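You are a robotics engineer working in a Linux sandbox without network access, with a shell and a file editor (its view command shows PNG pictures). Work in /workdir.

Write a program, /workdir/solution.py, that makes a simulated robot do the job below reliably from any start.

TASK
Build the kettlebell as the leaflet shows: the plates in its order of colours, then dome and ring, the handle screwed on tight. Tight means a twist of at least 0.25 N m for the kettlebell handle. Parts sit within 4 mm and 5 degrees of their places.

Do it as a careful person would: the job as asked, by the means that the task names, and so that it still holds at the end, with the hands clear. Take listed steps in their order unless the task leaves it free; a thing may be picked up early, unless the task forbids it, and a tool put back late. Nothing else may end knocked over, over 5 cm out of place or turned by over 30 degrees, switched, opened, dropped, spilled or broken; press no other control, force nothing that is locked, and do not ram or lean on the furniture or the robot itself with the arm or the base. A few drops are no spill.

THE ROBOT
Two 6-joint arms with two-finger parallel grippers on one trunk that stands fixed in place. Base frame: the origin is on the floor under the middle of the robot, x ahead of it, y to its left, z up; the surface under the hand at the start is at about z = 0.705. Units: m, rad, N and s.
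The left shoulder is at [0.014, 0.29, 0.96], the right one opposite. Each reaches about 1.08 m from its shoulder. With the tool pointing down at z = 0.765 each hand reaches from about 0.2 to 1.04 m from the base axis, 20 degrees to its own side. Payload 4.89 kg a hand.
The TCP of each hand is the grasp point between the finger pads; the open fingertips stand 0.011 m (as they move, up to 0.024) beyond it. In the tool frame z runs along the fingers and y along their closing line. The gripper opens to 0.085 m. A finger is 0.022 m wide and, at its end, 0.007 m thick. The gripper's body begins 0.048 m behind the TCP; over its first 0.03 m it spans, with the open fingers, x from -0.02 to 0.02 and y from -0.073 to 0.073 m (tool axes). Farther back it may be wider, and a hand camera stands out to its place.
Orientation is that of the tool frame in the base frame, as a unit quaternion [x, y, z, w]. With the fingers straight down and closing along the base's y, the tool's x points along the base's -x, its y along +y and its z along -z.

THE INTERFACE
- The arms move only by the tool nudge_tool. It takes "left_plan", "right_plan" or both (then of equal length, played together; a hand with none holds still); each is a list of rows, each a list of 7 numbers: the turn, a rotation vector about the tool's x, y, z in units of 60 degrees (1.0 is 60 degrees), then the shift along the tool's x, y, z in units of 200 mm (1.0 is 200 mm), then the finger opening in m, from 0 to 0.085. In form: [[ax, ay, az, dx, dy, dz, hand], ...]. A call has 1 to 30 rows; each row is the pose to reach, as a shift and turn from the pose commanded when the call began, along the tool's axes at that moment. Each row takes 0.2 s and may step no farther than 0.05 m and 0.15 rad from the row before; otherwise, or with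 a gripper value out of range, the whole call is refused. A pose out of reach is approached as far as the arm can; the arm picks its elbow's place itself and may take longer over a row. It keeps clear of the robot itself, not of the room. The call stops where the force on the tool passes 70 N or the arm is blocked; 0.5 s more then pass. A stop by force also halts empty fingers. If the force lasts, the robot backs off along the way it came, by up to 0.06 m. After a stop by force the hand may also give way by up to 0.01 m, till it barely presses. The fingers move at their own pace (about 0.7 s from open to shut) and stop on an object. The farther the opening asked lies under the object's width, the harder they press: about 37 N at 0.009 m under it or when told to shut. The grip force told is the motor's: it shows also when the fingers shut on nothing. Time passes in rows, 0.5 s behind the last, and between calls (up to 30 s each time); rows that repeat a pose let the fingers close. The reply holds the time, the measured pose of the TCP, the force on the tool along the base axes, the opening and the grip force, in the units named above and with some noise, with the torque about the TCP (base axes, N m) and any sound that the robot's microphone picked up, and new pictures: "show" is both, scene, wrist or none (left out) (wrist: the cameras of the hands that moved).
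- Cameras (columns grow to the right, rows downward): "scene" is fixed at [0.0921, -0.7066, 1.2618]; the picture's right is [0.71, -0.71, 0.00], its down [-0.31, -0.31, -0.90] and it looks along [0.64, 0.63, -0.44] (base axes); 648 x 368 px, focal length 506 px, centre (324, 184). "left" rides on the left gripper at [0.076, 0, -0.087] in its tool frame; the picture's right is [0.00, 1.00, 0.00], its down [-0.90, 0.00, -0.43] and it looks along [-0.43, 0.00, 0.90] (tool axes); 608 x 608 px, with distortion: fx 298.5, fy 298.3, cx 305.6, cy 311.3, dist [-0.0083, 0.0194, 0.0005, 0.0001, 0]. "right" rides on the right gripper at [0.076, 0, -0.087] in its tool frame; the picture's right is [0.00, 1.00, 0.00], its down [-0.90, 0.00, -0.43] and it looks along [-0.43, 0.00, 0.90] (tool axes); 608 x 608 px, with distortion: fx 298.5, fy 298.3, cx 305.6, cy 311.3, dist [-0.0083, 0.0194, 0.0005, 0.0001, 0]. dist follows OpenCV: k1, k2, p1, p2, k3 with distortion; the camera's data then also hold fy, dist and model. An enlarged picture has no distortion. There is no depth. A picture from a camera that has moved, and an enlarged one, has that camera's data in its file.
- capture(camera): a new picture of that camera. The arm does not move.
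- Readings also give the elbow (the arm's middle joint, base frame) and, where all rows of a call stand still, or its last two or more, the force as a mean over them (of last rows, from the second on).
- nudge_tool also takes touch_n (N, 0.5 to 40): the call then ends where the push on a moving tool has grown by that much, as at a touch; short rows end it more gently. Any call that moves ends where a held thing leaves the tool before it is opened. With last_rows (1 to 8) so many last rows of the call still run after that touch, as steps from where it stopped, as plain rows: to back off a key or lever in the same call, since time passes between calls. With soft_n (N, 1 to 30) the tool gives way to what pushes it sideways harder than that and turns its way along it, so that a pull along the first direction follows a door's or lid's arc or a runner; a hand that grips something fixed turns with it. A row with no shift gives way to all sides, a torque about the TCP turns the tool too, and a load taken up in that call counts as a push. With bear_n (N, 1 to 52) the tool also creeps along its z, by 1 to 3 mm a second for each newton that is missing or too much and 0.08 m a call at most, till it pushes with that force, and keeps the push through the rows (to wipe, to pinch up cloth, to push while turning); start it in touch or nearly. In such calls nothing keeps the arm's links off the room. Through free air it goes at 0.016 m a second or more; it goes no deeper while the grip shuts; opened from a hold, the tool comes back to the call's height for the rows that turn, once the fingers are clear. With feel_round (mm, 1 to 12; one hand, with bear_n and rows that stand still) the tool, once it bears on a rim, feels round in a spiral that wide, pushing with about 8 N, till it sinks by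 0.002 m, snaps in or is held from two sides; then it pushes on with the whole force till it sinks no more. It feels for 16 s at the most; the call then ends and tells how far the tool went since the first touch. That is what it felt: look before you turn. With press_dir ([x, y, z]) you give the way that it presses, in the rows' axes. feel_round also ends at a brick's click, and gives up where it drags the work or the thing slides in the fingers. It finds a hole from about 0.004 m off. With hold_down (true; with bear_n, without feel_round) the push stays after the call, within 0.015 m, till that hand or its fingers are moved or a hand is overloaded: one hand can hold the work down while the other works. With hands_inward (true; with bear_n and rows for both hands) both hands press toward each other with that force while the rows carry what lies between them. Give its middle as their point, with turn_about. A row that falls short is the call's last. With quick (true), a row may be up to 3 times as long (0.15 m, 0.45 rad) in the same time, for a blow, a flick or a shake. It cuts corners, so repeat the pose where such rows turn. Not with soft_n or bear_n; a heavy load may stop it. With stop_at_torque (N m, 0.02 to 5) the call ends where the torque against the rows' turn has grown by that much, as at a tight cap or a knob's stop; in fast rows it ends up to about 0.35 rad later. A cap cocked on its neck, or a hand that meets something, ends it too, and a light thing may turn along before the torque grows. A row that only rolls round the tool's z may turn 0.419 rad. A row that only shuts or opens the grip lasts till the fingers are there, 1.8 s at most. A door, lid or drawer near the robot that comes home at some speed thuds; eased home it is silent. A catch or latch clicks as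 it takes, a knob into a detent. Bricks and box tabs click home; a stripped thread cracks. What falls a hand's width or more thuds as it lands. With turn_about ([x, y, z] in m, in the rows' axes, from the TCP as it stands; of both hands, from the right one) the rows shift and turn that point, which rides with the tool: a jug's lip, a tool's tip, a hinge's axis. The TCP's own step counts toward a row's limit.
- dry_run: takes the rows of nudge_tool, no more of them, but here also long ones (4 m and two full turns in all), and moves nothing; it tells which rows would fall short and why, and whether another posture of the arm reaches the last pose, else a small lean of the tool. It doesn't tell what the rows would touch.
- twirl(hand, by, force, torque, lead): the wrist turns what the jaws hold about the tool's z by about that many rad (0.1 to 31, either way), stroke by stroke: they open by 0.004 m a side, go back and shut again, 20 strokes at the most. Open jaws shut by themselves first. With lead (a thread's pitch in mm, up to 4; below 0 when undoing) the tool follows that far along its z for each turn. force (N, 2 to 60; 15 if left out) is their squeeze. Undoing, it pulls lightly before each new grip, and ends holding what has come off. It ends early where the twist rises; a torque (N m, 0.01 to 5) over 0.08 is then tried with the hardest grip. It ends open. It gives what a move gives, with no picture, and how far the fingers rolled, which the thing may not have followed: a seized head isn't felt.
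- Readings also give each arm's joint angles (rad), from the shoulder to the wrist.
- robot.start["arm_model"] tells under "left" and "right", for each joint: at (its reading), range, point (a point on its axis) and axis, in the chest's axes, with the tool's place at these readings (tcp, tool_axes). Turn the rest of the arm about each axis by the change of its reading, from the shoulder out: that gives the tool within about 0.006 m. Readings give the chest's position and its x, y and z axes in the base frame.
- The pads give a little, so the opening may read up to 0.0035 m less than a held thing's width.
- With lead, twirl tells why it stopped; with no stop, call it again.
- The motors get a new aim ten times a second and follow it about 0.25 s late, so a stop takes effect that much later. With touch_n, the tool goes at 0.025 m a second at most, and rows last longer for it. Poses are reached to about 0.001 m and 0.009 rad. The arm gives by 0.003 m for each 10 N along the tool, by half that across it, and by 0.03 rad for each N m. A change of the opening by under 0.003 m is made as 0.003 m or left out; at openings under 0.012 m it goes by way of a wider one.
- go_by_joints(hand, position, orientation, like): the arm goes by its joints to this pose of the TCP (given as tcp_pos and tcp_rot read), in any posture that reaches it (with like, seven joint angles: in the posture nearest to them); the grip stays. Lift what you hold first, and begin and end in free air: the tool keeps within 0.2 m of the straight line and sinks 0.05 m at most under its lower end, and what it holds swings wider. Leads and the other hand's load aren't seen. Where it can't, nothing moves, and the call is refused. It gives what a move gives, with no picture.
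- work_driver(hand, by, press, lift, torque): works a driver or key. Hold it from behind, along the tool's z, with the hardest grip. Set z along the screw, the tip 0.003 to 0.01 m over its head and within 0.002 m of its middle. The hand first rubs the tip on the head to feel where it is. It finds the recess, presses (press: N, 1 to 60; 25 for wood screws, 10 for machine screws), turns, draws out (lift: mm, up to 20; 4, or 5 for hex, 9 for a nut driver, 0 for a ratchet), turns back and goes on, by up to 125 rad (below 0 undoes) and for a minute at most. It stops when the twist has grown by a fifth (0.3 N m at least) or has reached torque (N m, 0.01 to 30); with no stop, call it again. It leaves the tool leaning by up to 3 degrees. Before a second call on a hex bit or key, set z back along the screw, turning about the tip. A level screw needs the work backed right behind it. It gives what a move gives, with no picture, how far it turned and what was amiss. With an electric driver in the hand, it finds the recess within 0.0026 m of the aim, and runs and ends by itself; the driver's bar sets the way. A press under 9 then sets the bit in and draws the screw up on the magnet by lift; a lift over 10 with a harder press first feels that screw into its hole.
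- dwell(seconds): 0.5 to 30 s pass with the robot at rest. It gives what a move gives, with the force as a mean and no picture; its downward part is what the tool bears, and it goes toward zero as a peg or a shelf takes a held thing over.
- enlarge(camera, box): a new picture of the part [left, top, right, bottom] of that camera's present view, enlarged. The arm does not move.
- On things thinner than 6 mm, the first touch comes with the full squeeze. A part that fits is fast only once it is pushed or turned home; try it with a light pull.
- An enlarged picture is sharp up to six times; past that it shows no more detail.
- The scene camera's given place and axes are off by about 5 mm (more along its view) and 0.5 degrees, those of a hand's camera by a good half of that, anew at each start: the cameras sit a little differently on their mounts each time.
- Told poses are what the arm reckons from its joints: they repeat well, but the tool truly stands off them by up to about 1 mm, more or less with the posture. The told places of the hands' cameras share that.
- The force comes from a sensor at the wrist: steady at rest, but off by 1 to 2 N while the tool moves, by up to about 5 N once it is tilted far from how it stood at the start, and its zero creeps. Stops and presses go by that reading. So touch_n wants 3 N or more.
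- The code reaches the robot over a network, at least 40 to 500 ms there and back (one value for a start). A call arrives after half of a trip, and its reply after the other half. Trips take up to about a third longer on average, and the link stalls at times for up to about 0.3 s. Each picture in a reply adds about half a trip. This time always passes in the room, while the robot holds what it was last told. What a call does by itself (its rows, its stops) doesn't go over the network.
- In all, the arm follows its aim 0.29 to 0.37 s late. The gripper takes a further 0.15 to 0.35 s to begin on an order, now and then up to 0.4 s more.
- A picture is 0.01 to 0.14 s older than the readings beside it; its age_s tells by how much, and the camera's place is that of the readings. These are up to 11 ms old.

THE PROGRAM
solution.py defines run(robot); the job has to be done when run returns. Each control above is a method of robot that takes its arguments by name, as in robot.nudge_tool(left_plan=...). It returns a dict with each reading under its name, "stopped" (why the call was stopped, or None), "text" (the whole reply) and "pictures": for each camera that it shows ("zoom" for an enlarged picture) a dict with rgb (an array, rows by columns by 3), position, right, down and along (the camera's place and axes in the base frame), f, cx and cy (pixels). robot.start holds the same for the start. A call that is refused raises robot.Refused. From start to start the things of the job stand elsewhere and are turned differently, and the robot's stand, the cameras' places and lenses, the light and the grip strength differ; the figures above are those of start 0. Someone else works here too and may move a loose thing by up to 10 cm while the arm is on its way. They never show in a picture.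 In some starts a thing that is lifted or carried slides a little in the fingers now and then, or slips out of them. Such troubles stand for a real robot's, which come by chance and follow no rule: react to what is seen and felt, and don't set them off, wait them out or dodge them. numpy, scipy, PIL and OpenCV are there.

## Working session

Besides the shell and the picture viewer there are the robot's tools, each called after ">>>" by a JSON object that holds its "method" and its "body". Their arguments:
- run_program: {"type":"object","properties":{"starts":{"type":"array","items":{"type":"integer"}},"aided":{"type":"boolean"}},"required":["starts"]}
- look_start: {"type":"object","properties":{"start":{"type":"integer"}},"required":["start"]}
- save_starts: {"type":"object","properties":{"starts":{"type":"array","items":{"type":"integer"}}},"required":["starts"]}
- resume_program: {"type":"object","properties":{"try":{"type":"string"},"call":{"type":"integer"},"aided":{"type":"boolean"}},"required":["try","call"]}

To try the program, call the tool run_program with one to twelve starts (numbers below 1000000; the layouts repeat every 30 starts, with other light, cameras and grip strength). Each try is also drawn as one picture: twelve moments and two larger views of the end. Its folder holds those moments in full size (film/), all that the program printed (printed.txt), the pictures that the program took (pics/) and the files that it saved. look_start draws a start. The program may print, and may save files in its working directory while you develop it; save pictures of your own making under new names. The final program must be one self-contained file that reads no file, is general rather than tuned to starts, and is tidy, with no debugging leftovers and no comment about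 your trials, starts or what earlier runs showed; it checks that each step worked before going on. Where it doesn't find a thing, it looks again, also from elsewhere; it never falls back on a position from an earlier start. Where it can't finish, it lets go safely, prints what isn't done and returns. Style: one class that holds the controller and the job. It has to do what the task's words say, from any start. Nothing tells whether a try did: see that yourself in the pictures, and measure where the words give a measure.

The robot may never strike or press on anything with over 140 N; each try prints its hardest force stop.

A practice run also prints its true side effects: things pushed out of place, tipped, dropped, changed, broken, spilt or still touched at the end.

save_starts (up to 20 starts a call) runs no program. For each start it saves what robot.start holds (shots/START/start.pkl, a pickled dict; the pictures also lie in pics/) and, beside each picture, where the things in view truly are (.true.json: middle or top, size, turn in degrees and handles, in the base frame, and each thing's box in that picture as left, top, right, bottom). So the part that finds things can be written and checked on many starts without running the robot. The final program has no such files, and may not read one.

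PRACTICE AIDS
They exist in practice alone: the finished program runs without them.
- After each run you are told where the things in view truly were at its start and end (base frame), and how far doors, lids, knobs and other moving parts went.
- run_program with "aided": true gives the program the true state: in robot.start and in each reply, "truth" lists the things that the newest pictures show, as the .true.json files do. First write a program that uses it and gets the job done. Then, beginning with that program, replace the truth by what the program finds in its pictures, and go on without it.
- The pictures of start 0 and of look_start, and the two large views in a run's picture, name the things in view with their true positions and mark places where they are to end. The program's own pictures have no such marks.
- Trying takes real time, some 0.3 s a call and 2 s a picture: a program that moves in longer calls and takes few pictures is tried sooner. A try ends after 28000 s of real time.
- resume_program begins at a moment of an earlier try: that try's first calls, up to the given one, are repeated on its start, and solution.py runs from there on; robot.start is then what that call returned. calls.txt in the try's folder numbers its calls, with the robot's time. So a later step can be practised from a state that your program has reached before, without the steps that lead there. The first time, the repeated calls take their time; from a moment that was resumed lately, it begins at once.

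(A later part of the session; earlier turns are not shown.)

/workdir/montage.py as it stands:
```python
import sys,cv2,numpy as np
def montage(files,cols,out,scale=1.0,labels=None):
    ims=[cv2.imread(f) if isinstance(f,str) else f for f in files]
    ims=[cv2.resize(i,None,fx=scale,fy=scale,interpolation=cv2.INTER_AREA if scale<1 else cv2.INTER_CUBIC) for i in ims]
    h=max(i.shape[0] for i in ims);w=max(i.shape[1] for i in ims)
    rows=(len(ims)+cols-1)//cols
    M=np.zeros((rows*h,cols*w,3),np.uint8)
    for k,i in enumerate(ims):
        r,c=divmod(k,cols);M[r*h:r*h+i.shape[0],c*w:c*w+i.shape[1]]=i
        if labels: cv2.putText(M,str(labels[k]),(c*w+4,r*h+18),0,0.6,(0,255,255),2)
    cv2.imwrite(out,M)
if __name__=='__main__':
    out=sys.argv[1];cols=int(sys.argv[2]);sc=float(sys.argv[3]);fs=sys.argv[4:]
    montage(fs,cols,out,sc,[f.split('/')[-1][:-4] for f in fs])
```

View /workdir/tmp/a.png

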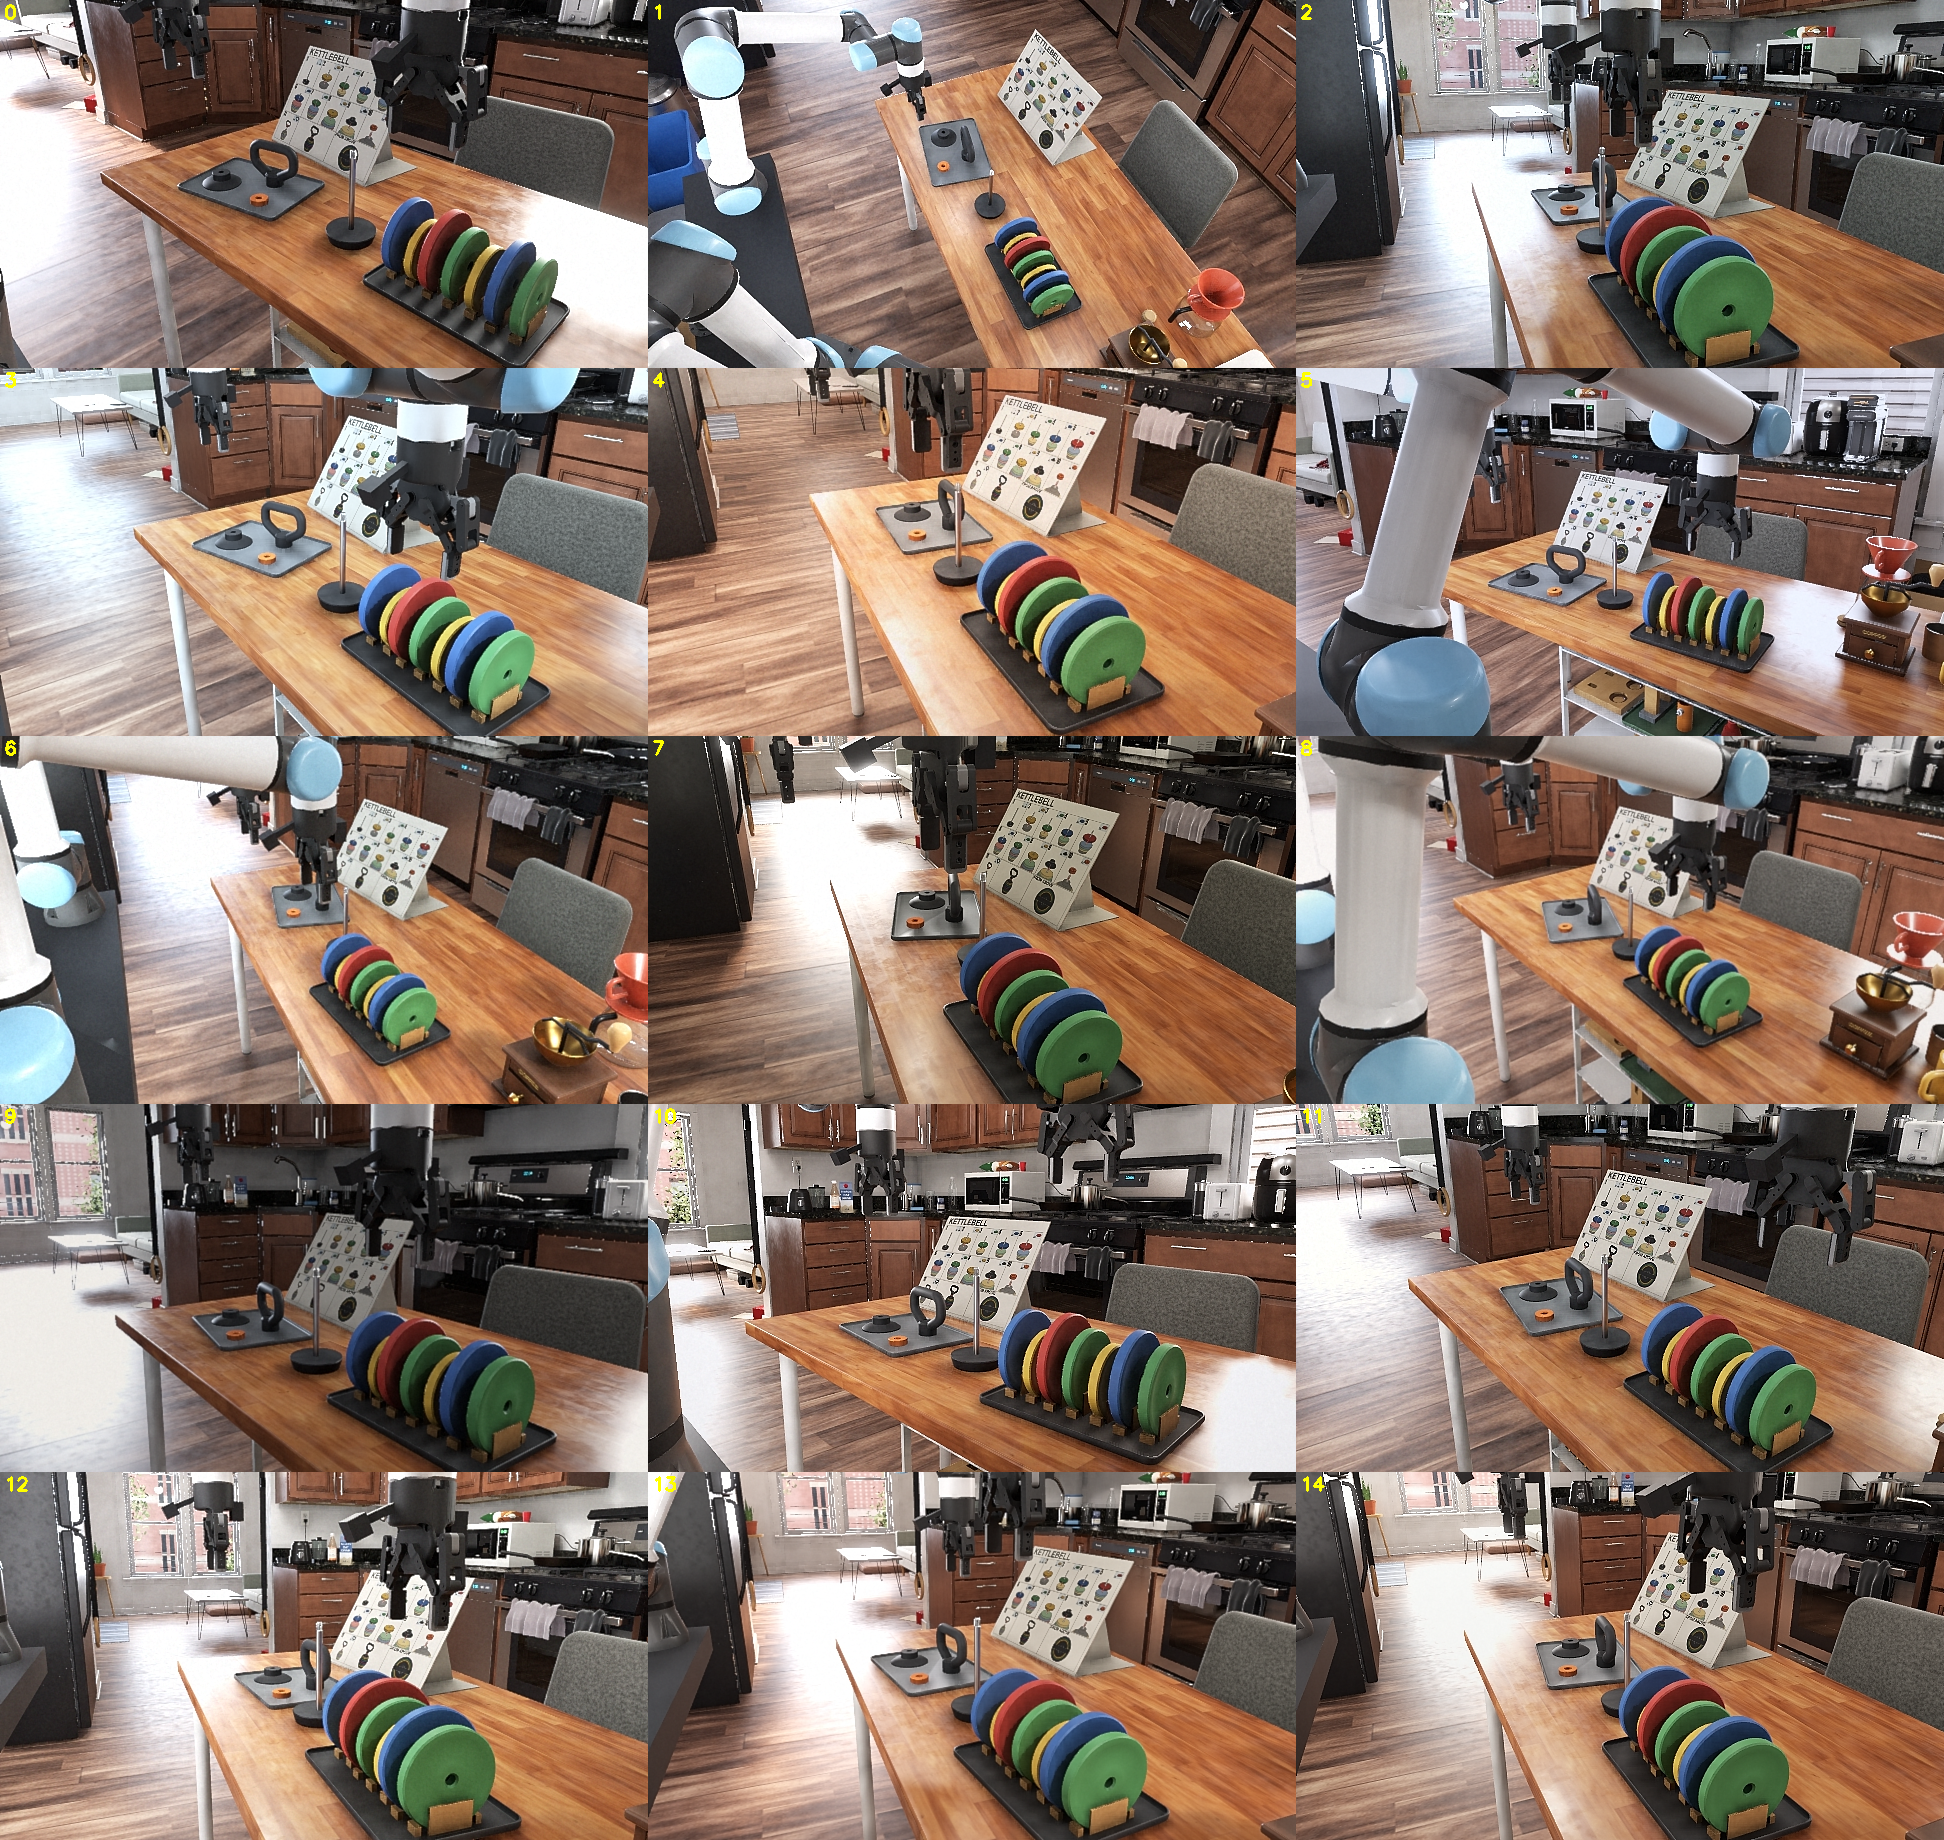

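View /workdir/tmp/b.png

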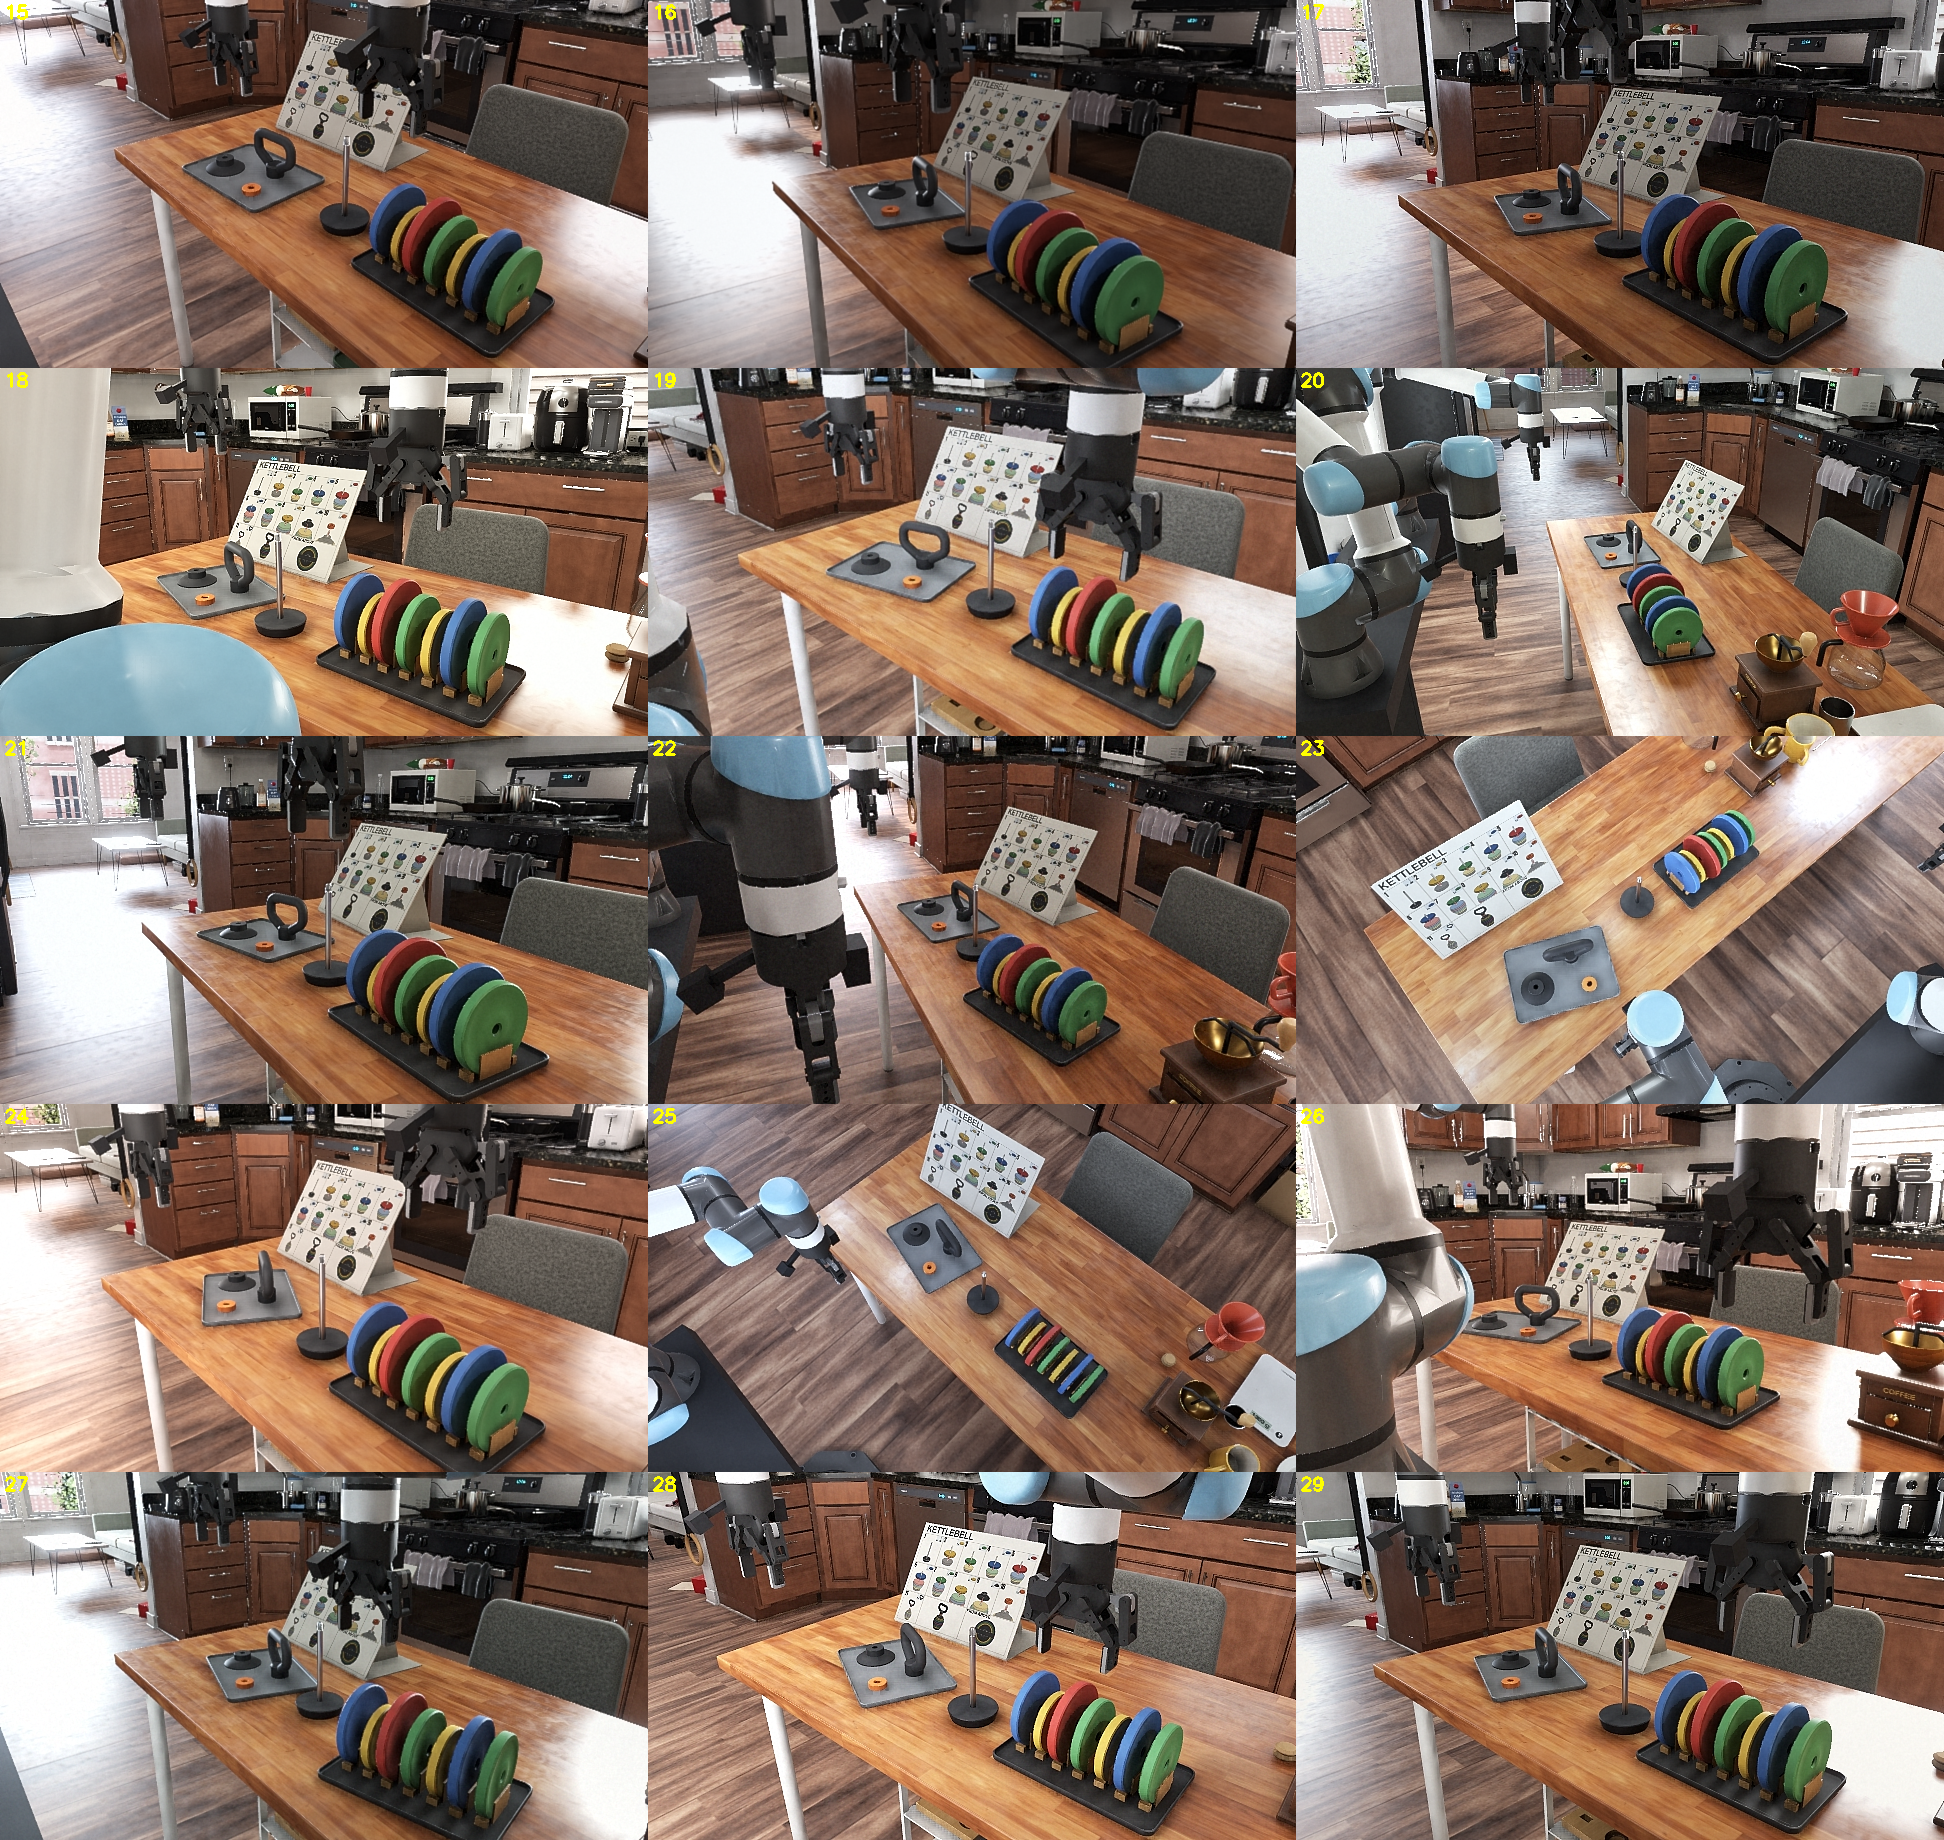

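```bash
cd /workdir; cat > solution.py <<'EOF'
import numpy as np
def run(robot):
    print(robot.start['text'])
    r=robot.enlarge(camera='scene',box=[60,50,270,230])
    print(r['text']); print({k:(v if k!='rgb' else v.shape) for k,v in r['pictures']['zoom'].items()})
    r=robot.enlarge(camera='scene',box=[200,200,320,300])
    r=robot.enlarge(camera='scene',box=[350,30,420,100])
    r=robot.enlarge(camera='scene',box=[400,40,500,140])
    for t in robot.start.get('truth',[]): print(t)
EOF
```

```text
(no output)
```

>>> {"method": "run_program", "body": {"starts": [23], "aided": true}}

```text
start 23: the program ran to its end; ended at 1 s after 4 calls; force stops 0; side effects: none; picture: runs/004_start23/film.png
truly, at the start (base frame, m): kettlebell foot middle [0.83, -0.062, 0.802], turned -66.0 degrees; weight plate middle [0.802, -0.208, 0.778], turned -90.0 degrees; weight plate middle [0.802, -0.247, 0.764], turned -90.0 degrees; weight plate middle [0.802, -0.286, 0.781], turned -90.0 degrees; weight plate middle [0.802, -0.325, 0.772], turned -90.0 degrees; weight plate middle [0.802, -0.364, 0.764], turned -90.0 degrees; weight plate middle [0.802, -0.403, 0.778], turned -90.0 degrees; weight plate middle [0.802, -0.442, 0.772], turned -90.0 degrees; kettlebell dome middle [0.811, 0.325, 0.724], turned -113.0 degrees; lock ring middle [0.727, 0.203, 0.715], turned -113.0 degrees; kettlebell handle middle [0.826, 0.193, 0.767], turned -113.0 degrees; handle tray middle [0.805, 0.246, 0.716], turned -113.0 degrees
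truly, at the end (base frame, m): kettlebell foot middle [0.83, -0.062, 0.802], turned -66.0 degrees; weight plate middle [0.802, -0.208, 0.778], turned -90.0 degrees; weight plate middle [0.802, -0.247, 0.764], turned -90.0 degrees; weight plate middle [0.802, -0.286, 0.781], turned -90.0 degrees; weight plate middle [0.802, -0.325, 0.772], turned -90.0 degrees; weight plate middle [0.802, -0.364, 0.764], turned -90.0 degrees; weight plate middle [0.802, -0.403, 0.778], turned -90.0 degrees; weight plate middle [0.802, -0.442, 0.772], turned -90.0 degrees; kettlebell dome middle [0.811, 0.325, 0.724], turned -113.0 degrees; lock ring middle [0.727, 0.203, 0.715], turned -113.0 degrees; kettlebell handle middle [0.826, 0.193, 0.767], turned -113.0 degrees; handle tray middle [0.805, 0.246, 0.716], turned -113.0 degrees
.852, 1.571, 0.195]
left_elbow: [0.084, 0.408, 1.3839]
right_tcp_pos: [0.386, -0.6474, 0.9675]
right_tcp_rot: [0.0, 1.0, -0.001, 0.001]
right_force: [0.0, 0.0, 0.0]
right_moment: [0.0, 0.0, 0.0]
right_opening: 0.0853
right_gripper_force: 0.0
right_joint angles: [-0.953, -0.19, 0.0, 2.204, 2.016, 1.571, -0.953]
right_elbow: [0.019, -0.3501, 1.3772]
chest position: [0.0001, 0.0002, 0.96]
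chest axes: [[1.0, 0.0, 0.0], [0.0, 1.0, 0.0], [0.0, 0.0, 1.0]]
2.04 times; it has an f, cx and cy of its own
{'position': array([0.5109, 0.2604, 1.906 ]), 'right': array([-0.6381, -0.77  ,  0.    ]), 'down': array([-0.7293,  0.6044, -0.3205]), 'along': array([ 0.2468, -0.2045, -0.9472]), 'f': 855.0, 'cx': 649.1, 'cy': 274.0, 'age_s': 0.083, 'rgb': (368, 648, 3)}
{'name': 'kettlebell foot', 'centre': [0.83, -0.062, 0.802], 'size': [0.104, 0.104, 0.195], 'yaw': -66.0, 'tilt': 0, 'foot_top_z': [0.705, 0.9]}
{'name': 'weight plate', 'centre': [0.802, -0.208, 0.778], 'size': [0.139, 0.139, 0.016], 'yaw': -90.0, 'tilt': 90, 'foot_top_z': [0.709, 0.848]}
{'name': 'weight plate', 'centre': [0.802, -0.247, 0.764], 'size': [0.111, 0.111, 0.016], 'yaw': -90.0, 'tilt': 90, 'foot_top_z': [0.709, 0.82]}
{'name': 'weight plate', 'centre': [0.802, -0.286, 0.781], 'size': [0.145, 0.145, 0.016], 'yaw': -90.0, 'tilt': 90, 'foot_top_z': [0.709, 0.854]}
{'name': 'weight plate', 'centre': [0.802, -0.325, 0.772], 'size': [0.127, 0.127, 0.016], 'yaw': -90.0, 'tilt': 90, 'foot_top_z': [0.709, 0.836]}
{'name': 'weight plate', 'centre': [0.802, -0.364, 0.764], 'size': [0.111, 0.111, 0.016], 'yaw': -90.0, 'tilt': 90, 'foot_top_z': [0.709, 0.82]}
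{'name': 'weight plate', 'centre': [0.802, -0.403, 0.778], 'size': [0.139, 0.139, 0.016], 'yaw': -90.0, 'tilt': 90, 'foot_top_z': [0.709, 0.848]}
{'name': 'weight plate', 'centre': [0.802, -0.442, 0.772], 'size': [0.127, 0.127, 0.016], 'yaw': -90.0, 'tilt': 90, 'foot_top_z': [0.709, 0.836]}
{'name': 'kettlebell dome', 'centre': [0.811, 0.325, 0.724], 'size': [0.095, 0.095, 0.03], 'yaw': -113.0, 'tilt': 0, 'foot_top_z': [0.709, 0.739]}
{'name': 'lock ring', 'centre': [0.727, 0.203, 0.715], 'size': [0.042, 0.042, 0.013], 'yaw': -113.0, 'tilt': 0, 'foot_top_z': [0.709, 0.722]}
{'name': 'kettlebell handle', 'centre': [0.826, 0.193, 0.767], 'size': [0.151, 0.044, 0.116], 'yaw': -113.0, 'tilt': 0, 'foot_top_z': [0.709, 0.825]}
{'name': 'handle tray', 'centre': [0.805, 0.246, 0.716], 'size': [0.3, 0.22, 0.022], 'yaw': -113.0, 'tilt': 0, 'foot_top_z': [0.705, 0.727]}
```

```bash
cd /workdir; ls runs/004_start23/* ; cat runs/004_start23/calls.txt; python3 -c "
from montage import *
import glob
montage(sorted(glob.glob('runs/004_start23/pics/*zoom*.png')),2,'tmp/a.png',1.4)"
```

```text
runs/004_start23/calls.txt
runs/004_start23/film.png
runs/004_start23/printed.txt
runs/004_start23/solution.py

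runs/004_start23/film:
00_0s.png
01_0s.png
02_0s.png
03_0s.png
04_0s.png
05_0s.png
06_1s.png
07_1s.png
08_1s.png
09_1s.png
10_1s.png
11_1s.png

runs/004_start23/pics:
000_left.json
000_left.png
000_right.json
000_right.png
000_scene.json
000_scene.png
001_zoom.json
001_zoom.png
002_zoom.json
002_zoom.png
003_zoom.json
003_zoom.png
004_zoom.json
004_zoom.png
1 0.1 s enlarge
2 0.4 s enlarge
3 0.7 s enlarge
4 1.0 s enlarge
```

View /workdir/tmp/a.png

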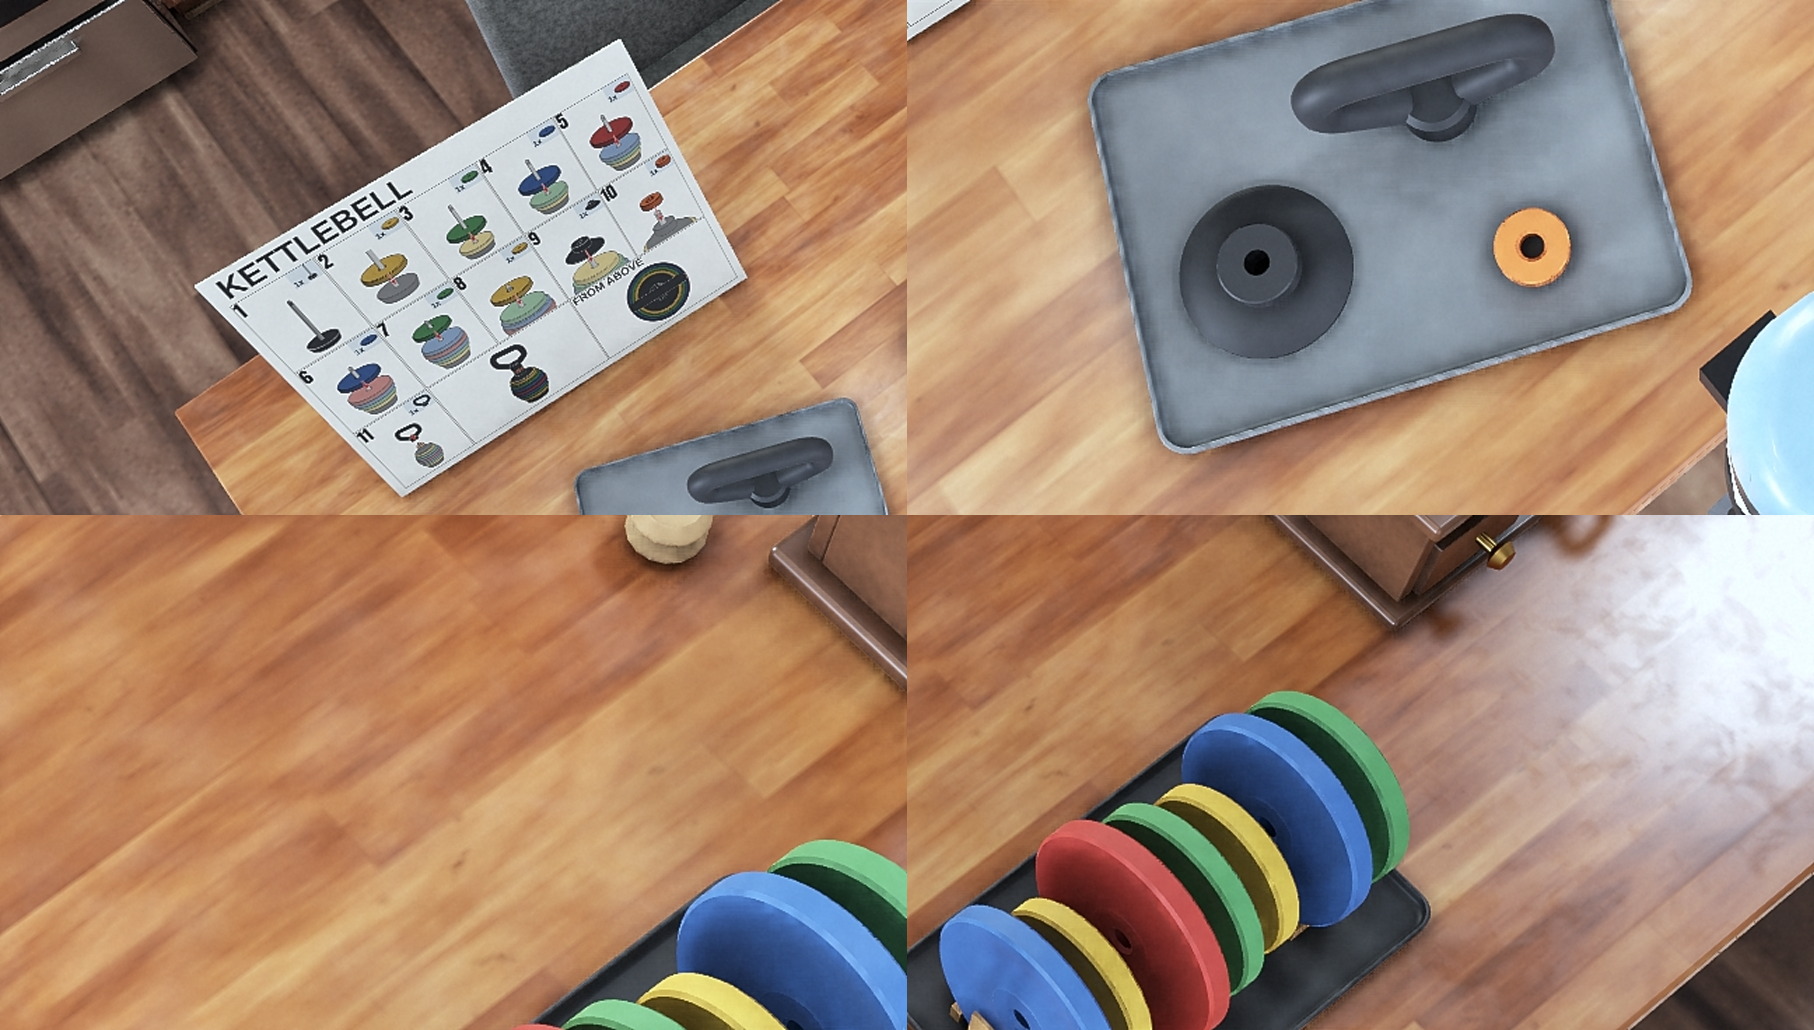

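View /workdir/runs/004_start23/film.png

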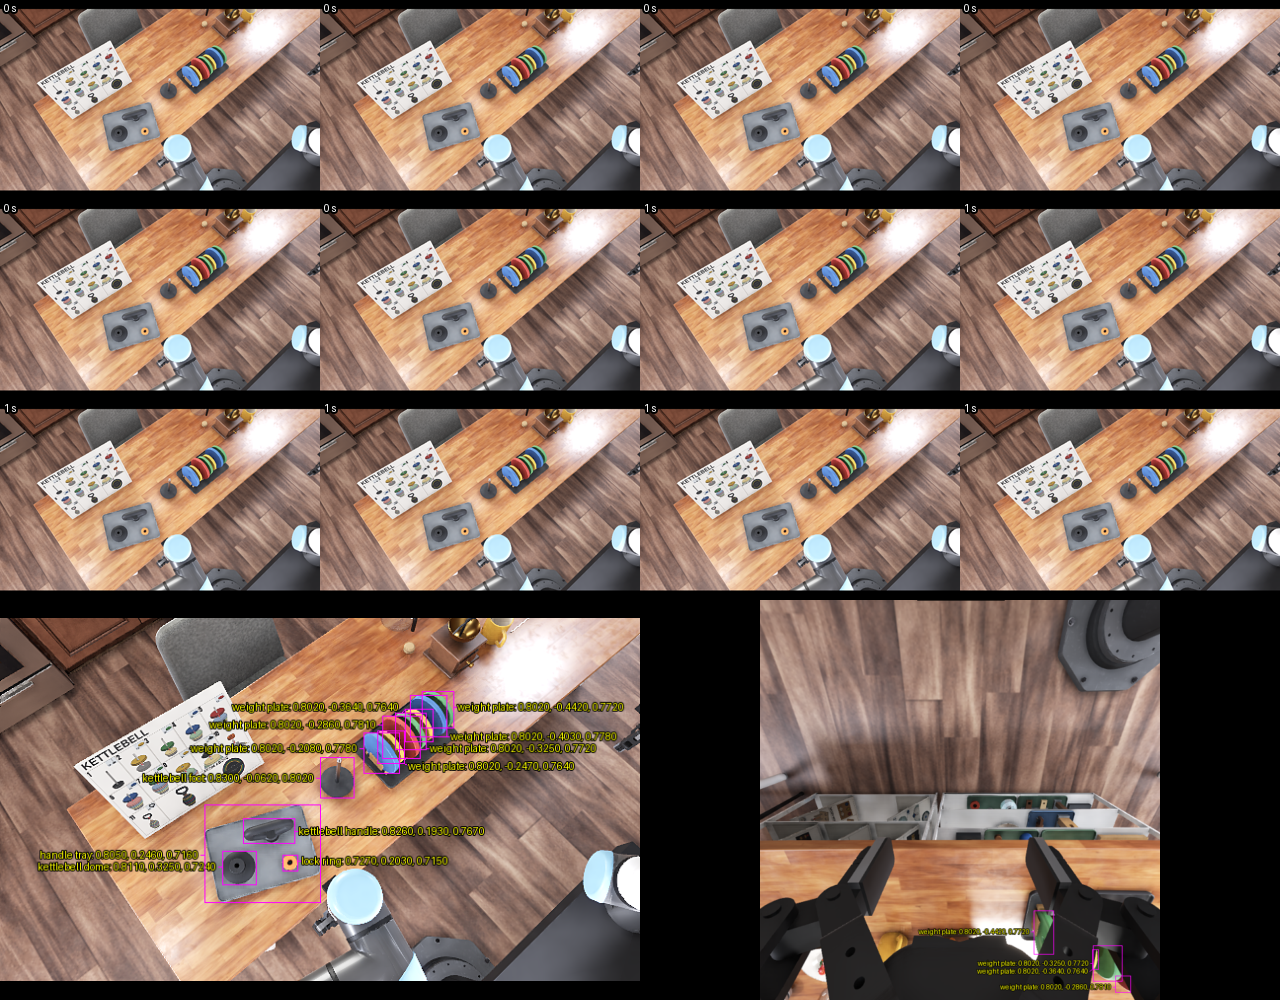

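```bash
cd /workdir; cat > base.py <<'EOF'
import numpy as np, cv2, json
from scipy.spatial.transform import Rotation as Rot
from scipy.optimize import least_squares
np.set_printoptions(precision=4,suppress=True,linewidth=160)
def unit(v):
    v=np.asarray(v,float); return v/np.linalg.norm(v)
def frame(z,x):
    z=unit(z); x=unit(np.asarray(x,float)-z*np.dot(x,z)); return np.column_stack([x,np.cross(z,x),z])
def hdir(a): return np.array([np.cos(a),np.sin(a),0.])
UP=np.array([0,0,1.])
def down(yaw=0.): return frame(-UP,-hdir(yaw))
class B:
    def __init__(s,robot):
        s.r=robot; s.st=dict(robot.start); s.grip={h:s.st[h+'_opening'] for h in('left','right')}
        s.grip={h:min(v,0.085) for h,v in s.grip.items()}
        s.truth=robot.start.get('truth',[])
    def up(s,r):
        s.st.update(r); return r
    def pose(s,h): return np.array(s.st[h+'_tcp_pos']),Rot.from_quat(s.st[h+'_tcp_rot']).as_matrix()
    def rows(s,h,way,step,turn,op):
        p0,R0=s.pose(h); p,R=p0,R0; out=[]
        for q,Q in way:
            q=p if q is None else np.asarray(q,float); Q=R if Q is None else Q
            w=Rot.from_matrix(R.T@Q).as_rotvec()
            n=max(1,int(np.ceil(max(np.linalg.norm(q-p)/step,np.linalg.norm(w)/turn))))
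            for k in range(1,n+1):
                out.append((p+(q-p)*k/n,R@Rot.from_rotvec(w*k/n).as_matrix()))
            p,R=q,Q
        return out
    def path(s,h,way,op=None,step=0.04,turn=0.13,hold=0,show='none',**kw):
        if op is not None: s.grip[h]=op
        P=s.rows(h,way,step,turn,op); P+= [P[-1]]*hold
        p0,R0=s.pose(h)
        while P:
            c,P=P[:30],P[30:]
            plan=[[*(Rot.from_matrix(R0.T@R).as_rotvec()/(np.pi/3)),*(R0.T@(p-p0)/0.2),s.grip[h]] for p,R in c]
            plan=[[float(v) for v in r] for r in plan]
            r=s.up(s.r.nudge_tool(**{h+'_plan':plan},show=show if not P else 'none',**kw))
            p0,R0=c[-1]
            if r['stopped']: break
        return r
    def move(s,h,p=None,R=None,**kw): return s.path(h,[(p,R)],**kw)
    def shift(s,h,d,**kw): return s.move(h,s.pose(h)[0]+np.array(d),**kw)
    def setgrip(s,h,op,n=1,**kw):
        s.grip[h]=op
        return s.up(s.r.nudge_tool(**{h+'_plan':[[0,0,0,0,0,0,op]]*n},show='none',**kw))
    def log(s,h,tag=''):
        p,R=s.pose(h); st=s.st
        print(f"[{st['clock']:.1f}] {tag} {h} p",p,'z',R[:,2],'y',R[:,1],'F',np.array(st[h+'_force']),'M',np.array(st[h+'_moment']),'op',st[h+'_opening'],st[h+'_gripper_force'],'q',np.array(st[h+'_joint angles']),'STOP' if st['stopped'] else '',st['stopped'] or '')
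        ex=[l for l in st['text'].split('\n') if not l.startswith(('left_','right_','clock','chest'))]
        if ex: print('    >>',' | '.join(ex))
    def T(s,name): return [t for t in s.truth if name in t['name']]
    def cap(s,c):
        r=s.r.capture(camera=c); s.lasttruth=r.get('truth'); return r['pictures'][c]
    def zoom(s,pic,c,pt,half):
        u,v=proj(pic,pt); h,w=pic['rgb'].shape[:2]
        box=[max(0,u-half),max(0,v-half),min(w,u+half),min(h,v+half)]
        return s.r.enlarge(camera=c,box=[int(round(b)) for b in box])['pictures']['zoom']
    def fk(s,h,q):
        m=s.r.start['arm_model'][h] if not hasattr(s,'model') else s.model[h]
        R=np.eye(3); t=np.array([0,0,0.96])
        for a,pt,ax,v in zip(m['at'],m['point'],m['axis'],q):
            if not any(ax): continue
            Q=Rot.from_rotvec(unit(ax)*(v-a)).as_matrix(); pt=np.array(pt)
            t=t+R@(pt-Q@pt); R=R@Q
        return t+R@np.array(m['tcp']),R@np.array(m['tool_axes']).T
    def joints(s,h,p,R,like):
        return s.up(s.r.go_by_joints(hand=h,position=[float(v) for v in p],orientation=[float(v) for v in Rot.from_matrix(R).as_quat()],like=[float(v) for v in like]))
def proj(pic,P):
    d=np.asarray(P,float)-np.array(pic['position']); x,y,z=d@np.array(pic['right']),d@np.array(pic['down']),d@np.array(pic['along'])
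    x=x/z;y=y/z
    if 'dist' in pic:
        k1,k2,p1,p2,k3=pic['dist']; r=x*x+y*y; g=1+k1*r+k2*r*r+k3*r**3
        x,y=x*g+2*p1*x*y+p2*(r+2*x*x),y*g+p1*(r+2*y*y)+2*p2*x*y
    return np.stack([pic['f']*x+pic['cx'],pic.get('fy',pic['f'])*y+pic['cy']],-1)
EOF
cat > e1.py <<'EOF'
def run(robot):
    s=B(robot)
    foot=np.array(s.T('foot')[0]['centre']); pl=s.T('weight plate'); 
    print(foot)
    # left: look down on the rod
    s.move('left',[foot[0]+0.03,foot[1],1.0],down(0)); s.log('left')
    pic=s.cap('left'); s.zoom(pic,'left',[foot[0],foot[1],0.9],50); s.zoom(pic,'left',[foot[0],foot[1],0.73],60)
    d=np.array(s.T('dome')[0]['centre'])
    s.move('left',[d[0]+0.02,d[1]-0.08,0.95],down(0)); s.log('left')
    pic=s.cap('left')
    # right: horizontal
    c=np.array(pl[3]['centre'])
    R=frame([1,0,0],[0,0,1]); p=[c[0]-0.2,c[1],0.98]
    s.move('right',[0.5,-0.42,1.05]); s.log('right')
    for j6 in (0,):
        r=s.joints('right',p,R,[0,0,0,2.0,0.4,-1.57,3.0]); s.log('right')
    s.cap('scene')
    s.move('right',[c[0]-0.16,c[1],0.80],R,op=0.03); s.log('right')
    pic=s.cap('right'); s.zoom(pic,'right',c,110); s.cap('scene')
    s.move('right',[foot[0]-0.14,foot[1],0.80],R); s.log('right')
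    pic=s.cap('right'); s.zoom(pic,'right',[foot[0],foot[1],0.885],50); s.zoom(pic,'right',[foot[0],foot[1],0.72],80)
    sc=s.cap('scene'); s.zoom(sc,'scene',s.pose('right')[0]-[0.05,0,0],70)
EOF
cat base.py e1.py > solution.py
python3 - <<'EOF'
exec(open('/workdir/base.py').read())
import pickle
class R: start=pickle.load(open('/workdir/shots/3/start.pkl','rb'))
s=B(R)
for q in ([0,0,0,2.0,0.43,-1.57,0],[0,0,0,2.0,0.43,-1.57,3.0],[0,0,0,2.0,0.43,-1.57,1.57],[0,0,0,2.0,2,1.57,0]):
  for h in ('right','left'):
    p,Q=s.fk(h,q); print(h,q,p,'x',Q[:,0],'z',Q[:,2])
EOF
```

```text
right [0, 0, 0, 2.0, 0.43, -1.57, 0] [ 0.6585 -0.2858  1.122 ] x [-0.0007 -0.0001  1.    ] z [1.     0.0009 0.0007]
left [0, 0, 0, 2.0, 0.43, -1.57, 0] [0.6585 0.2858 1.1221] x [-0.0007 -0.0001  1.    ] z [ 1.     -0.0008  0.0007]
right [0, 0, 0, 2.0, 0.43, -1.57, 3.0] [ 0.6585 -0.2859  1.1219] x [ 0.0008 -0.1411 -0.99  ] z [1.     0.0009 0.0007]
left [0, 0, 0, 2.0, 0.43, -1.57, 3.0] [0.6585 0.286  1.122 ] x [ 0.0008  0.1412 -0.99  ] z [ 1.     -0.0008  0.0007]
right [0, 0, 0, 2.0, 0.43, -1.57, 1.57] [ 0.6585 -0.2859  1.122 ] x [ 0.0009 -1.      0.0007] z [1.     0.0009 0.0007]
left [0, 0, 0, 2.0, 0.43, -1.57, 1.57] [0.6585 0.286  1.1221] x [0.0008 1.     0.0009] z [ 1.     -0.0008  0.0007]
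right [0, 0, 0, 2.0, 2, 1.57, 0] [ 0.5164 -0.2858  0.9798] x [-1.      0.      0.0001] z [-0.0001  0.0008 -1.    ]
left [0, 0, 0, 2.0, 2, 1.57, 0] [0.5164 0.2859 0.9798] x [-1.  0.  0.] z [-0.     -0.0008 -1.    ]
```

```bash
cd /workdir; sed -i 's/0.4,-1.57,3.0\]/0.4,-1.57,0.0]/' e1.py; cat base.py e1.py > solution.py
```

```text
(no output)
```

>>> {"method": "run_program", "body": {"starts": [3], "aided": true}}

```text
start 3: the program ran to its end; ended at 18 s after 19 calls; force stops 0; side effects: none; picture: runs/005_start3/film.png
truly, at the start (base frame, m): kettlebell foot middle [0.758, 0.094, 0.802], turned -94.0 degrees; weight plate middle [0.752, -0.058, 0.778], turned -90.0 degrees; weight plate middle [0.752, -0.097, 0.764], turned -90.0 degrees; weight plate middle [0.752, -0.136, 0.781], turned -90.0 degrees; weight plate middle [0.752, -0.175, 0.772], turned -90.0 degrees; weight plate middle [0.752, -0.214, 0.764], turned -90.0 degrees; weight plate middle [0.752, -0.253, 0.778], turned -90.0 degrees; weight plate middle [0.752, -0.292, 0.772], turned -90.0 degrees; kettlebell dome middle [0.711, 0.497, 0.724], turned -72.0 degrees; lock ring middle [0.727, 0.35, 0.715], turned -72.0 degrees; kettlebell handle middle [0.808, 0.407, 0.767], turned -72.0 degrees; plate tray middle [0.752, -0.175, 0.725], turned -90.0 degrees; handle tray middle [0.758, 0.433, 0.716], turned -72.0 degrees; coffee mill drawer middle [0.868, -0.52, 0.737], slid to 0.0 (shut 0.0, open 0.075); coffee mill middle [0.89, -0.52, 0.788], turned -90.0 degrees
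truly, at the end (base frame, m): kettlebell foot middle [0.758, 0.094, 0.802], turned -94.0 degrees; weight plate middle [0.752, -0.058, 0.778], turned -90.0 degrees; weight plate middle [0.752, -0.097, 0.764], turned -90.0 degrees; weight plate middle [0.752, -0.136, 0.781], turned -90.0 degrees; weight plate middle [0.752, -0.175, 0.772], turned -90.0 degrees; weight plate middle [0.752, -0.214, 0.764], turned -90.0 degrees; weight plate middle [0.752, -0.253, 0.778], turned -90.0 degrees; weight plate middle [0.752, -0.292, 0.772], turned -90.0 degrees; kettlebell dome middle [0.711, 0.497, 0.724], turned -72.0 degrees; lock ring middle [0.727, 0.35, 0.715], turned -72.0 degrees; kettlebell handle middle [0.808, 0.407, 0.767], turned -72.0 degrees; handle tray middle [0.758, 0.433, 0.716], turned -72.0 degrees; plate tray middle [0.752, -0.175, 0.725], turned -90.0 degrees; kettlebell leaflet middle [1.101, 0.418, 0.838], turned -97.0 degrees
truly, parts that move: coffee mill drawer slides from 0 (shut) to 75 (open) mm: 0 at the start, 0 to 0 on the way, 0 at the end
[0.758 0.094 0.802]
[2.5]  left p [0.7881 0.0934 0.9996] z [ 0.     0.004 -1.   ] y [0.    1.    0.004] F [-0.1 -0.1  0. ] M [ 0.    0.   -0.01] op 0.0853 0.0 q [0.253 0.77  0.    0.862 1.63  1.573 0.253]  
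    >> left joints allow a turn about the tool's z of: [3.316, -2.793]
[5.7]  left p [0.7315 0.4179 0.9488] z [ 0.002 -0.006 -1.   ] y [ 0.002  1.    -0.006] F [ 0.  -0.6 -0.3] M [ 0.09 -0.01 -0.02] op 0.0853 0.0 q [-0.201  0.475  0.     1.48   1.955  1.564 -0.201]  
    >> left joints allow a turn about the tool's z of: [2.793, -3.142]
[8.0]  right p [ 0.4993 -0.4205  1.05  ] z [ 0.002  0.002 -1.   ] y [-0.     1.     0.002] F [ 0.3 -0.4 -0.8] M [ 0.05  0.05 -0.01] op 0.0853 0.1 q [-0.312 -0.152  0.     1.95   1.799  1.567 -0.312]  
    >> right joints allow a turn about the tool's z of: [3.316, -2.618]
[12.8]  right p [ 0.5514 -0.1749  0.9796] z [1.     0.0057 0.    ] y [ 0.0057 -1.     -0.0028] F [9.4 0.  8.4] M [0.03 1.35 0.12] op 0.0853 0.0 q [ 0.38   0.164  0.     2.276  0.867 -1.946  0.003]  
[14.7]  right p [ 0.5921 -0.1753  0.8009] z [ 1.     -0.0071  0.0014] y [-0.0071 -1.     -0.0014] F [9.4 0.  9. ] M [0.05 1.42 0.11] op 0.0296 0.1 q [ 0.344  0.705  0.     2.231  1.367 -1.922  0.   ]  
    >> right joints allow a turn about the tool's z of: [2.967, -2.967]
[17.3]  right p [0.6176 0.0934 0.7983] z [ 1.     -0.0014  0.    ] y [-0.0014 -1.      0.0071] F [ 8.1 -1.   7.7] M [0.03 1.22 0.25] op 0.0296 0.0 q [ 0.796  0.951  0.     1.527  0.906 -2.367 -0.005]  
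    >> right joints allow a turn about the tool's z of: [2.967, -2.967]
```

```bash
cd /workdir; ls runs/005_start3/pics/*.png; python3 -c "
from montage import *
import glob
f=[x for x in sorted(glob.glob('runs/005_start3/pics/*.png')) if '000_' not in x]
montage(f,4,'tmp/a.png',0.8,[x[-13:-4] for x in f])"
```

```text
runs/005_start3/pics/000_left.png
runs/005_start3/pics/000_right.png
runs/005_start3/pics/000_scene.png
runs/005_start3/pics/002_left.png
runs/005_start3/pics/003_zoom.png
runs/005_start3/pics/004_zoom.png
runs/005_start3/pics/007_left.png
runs/005_start3/pics/011_scene.png
runs/005_start3/pics/013_right.png
runs/005_start3/pics/014_zoom.png
runs/005_start3/pics/015_scene.png
runs/005_start3/pics/017_right.png
runs/005_start3/pics/018_zoom.png
runs/005_start3/pics/019_zoom.png
runs/005_start3/pics/020_scene.png
runs/005_start3/pics/021_zoom.png
```

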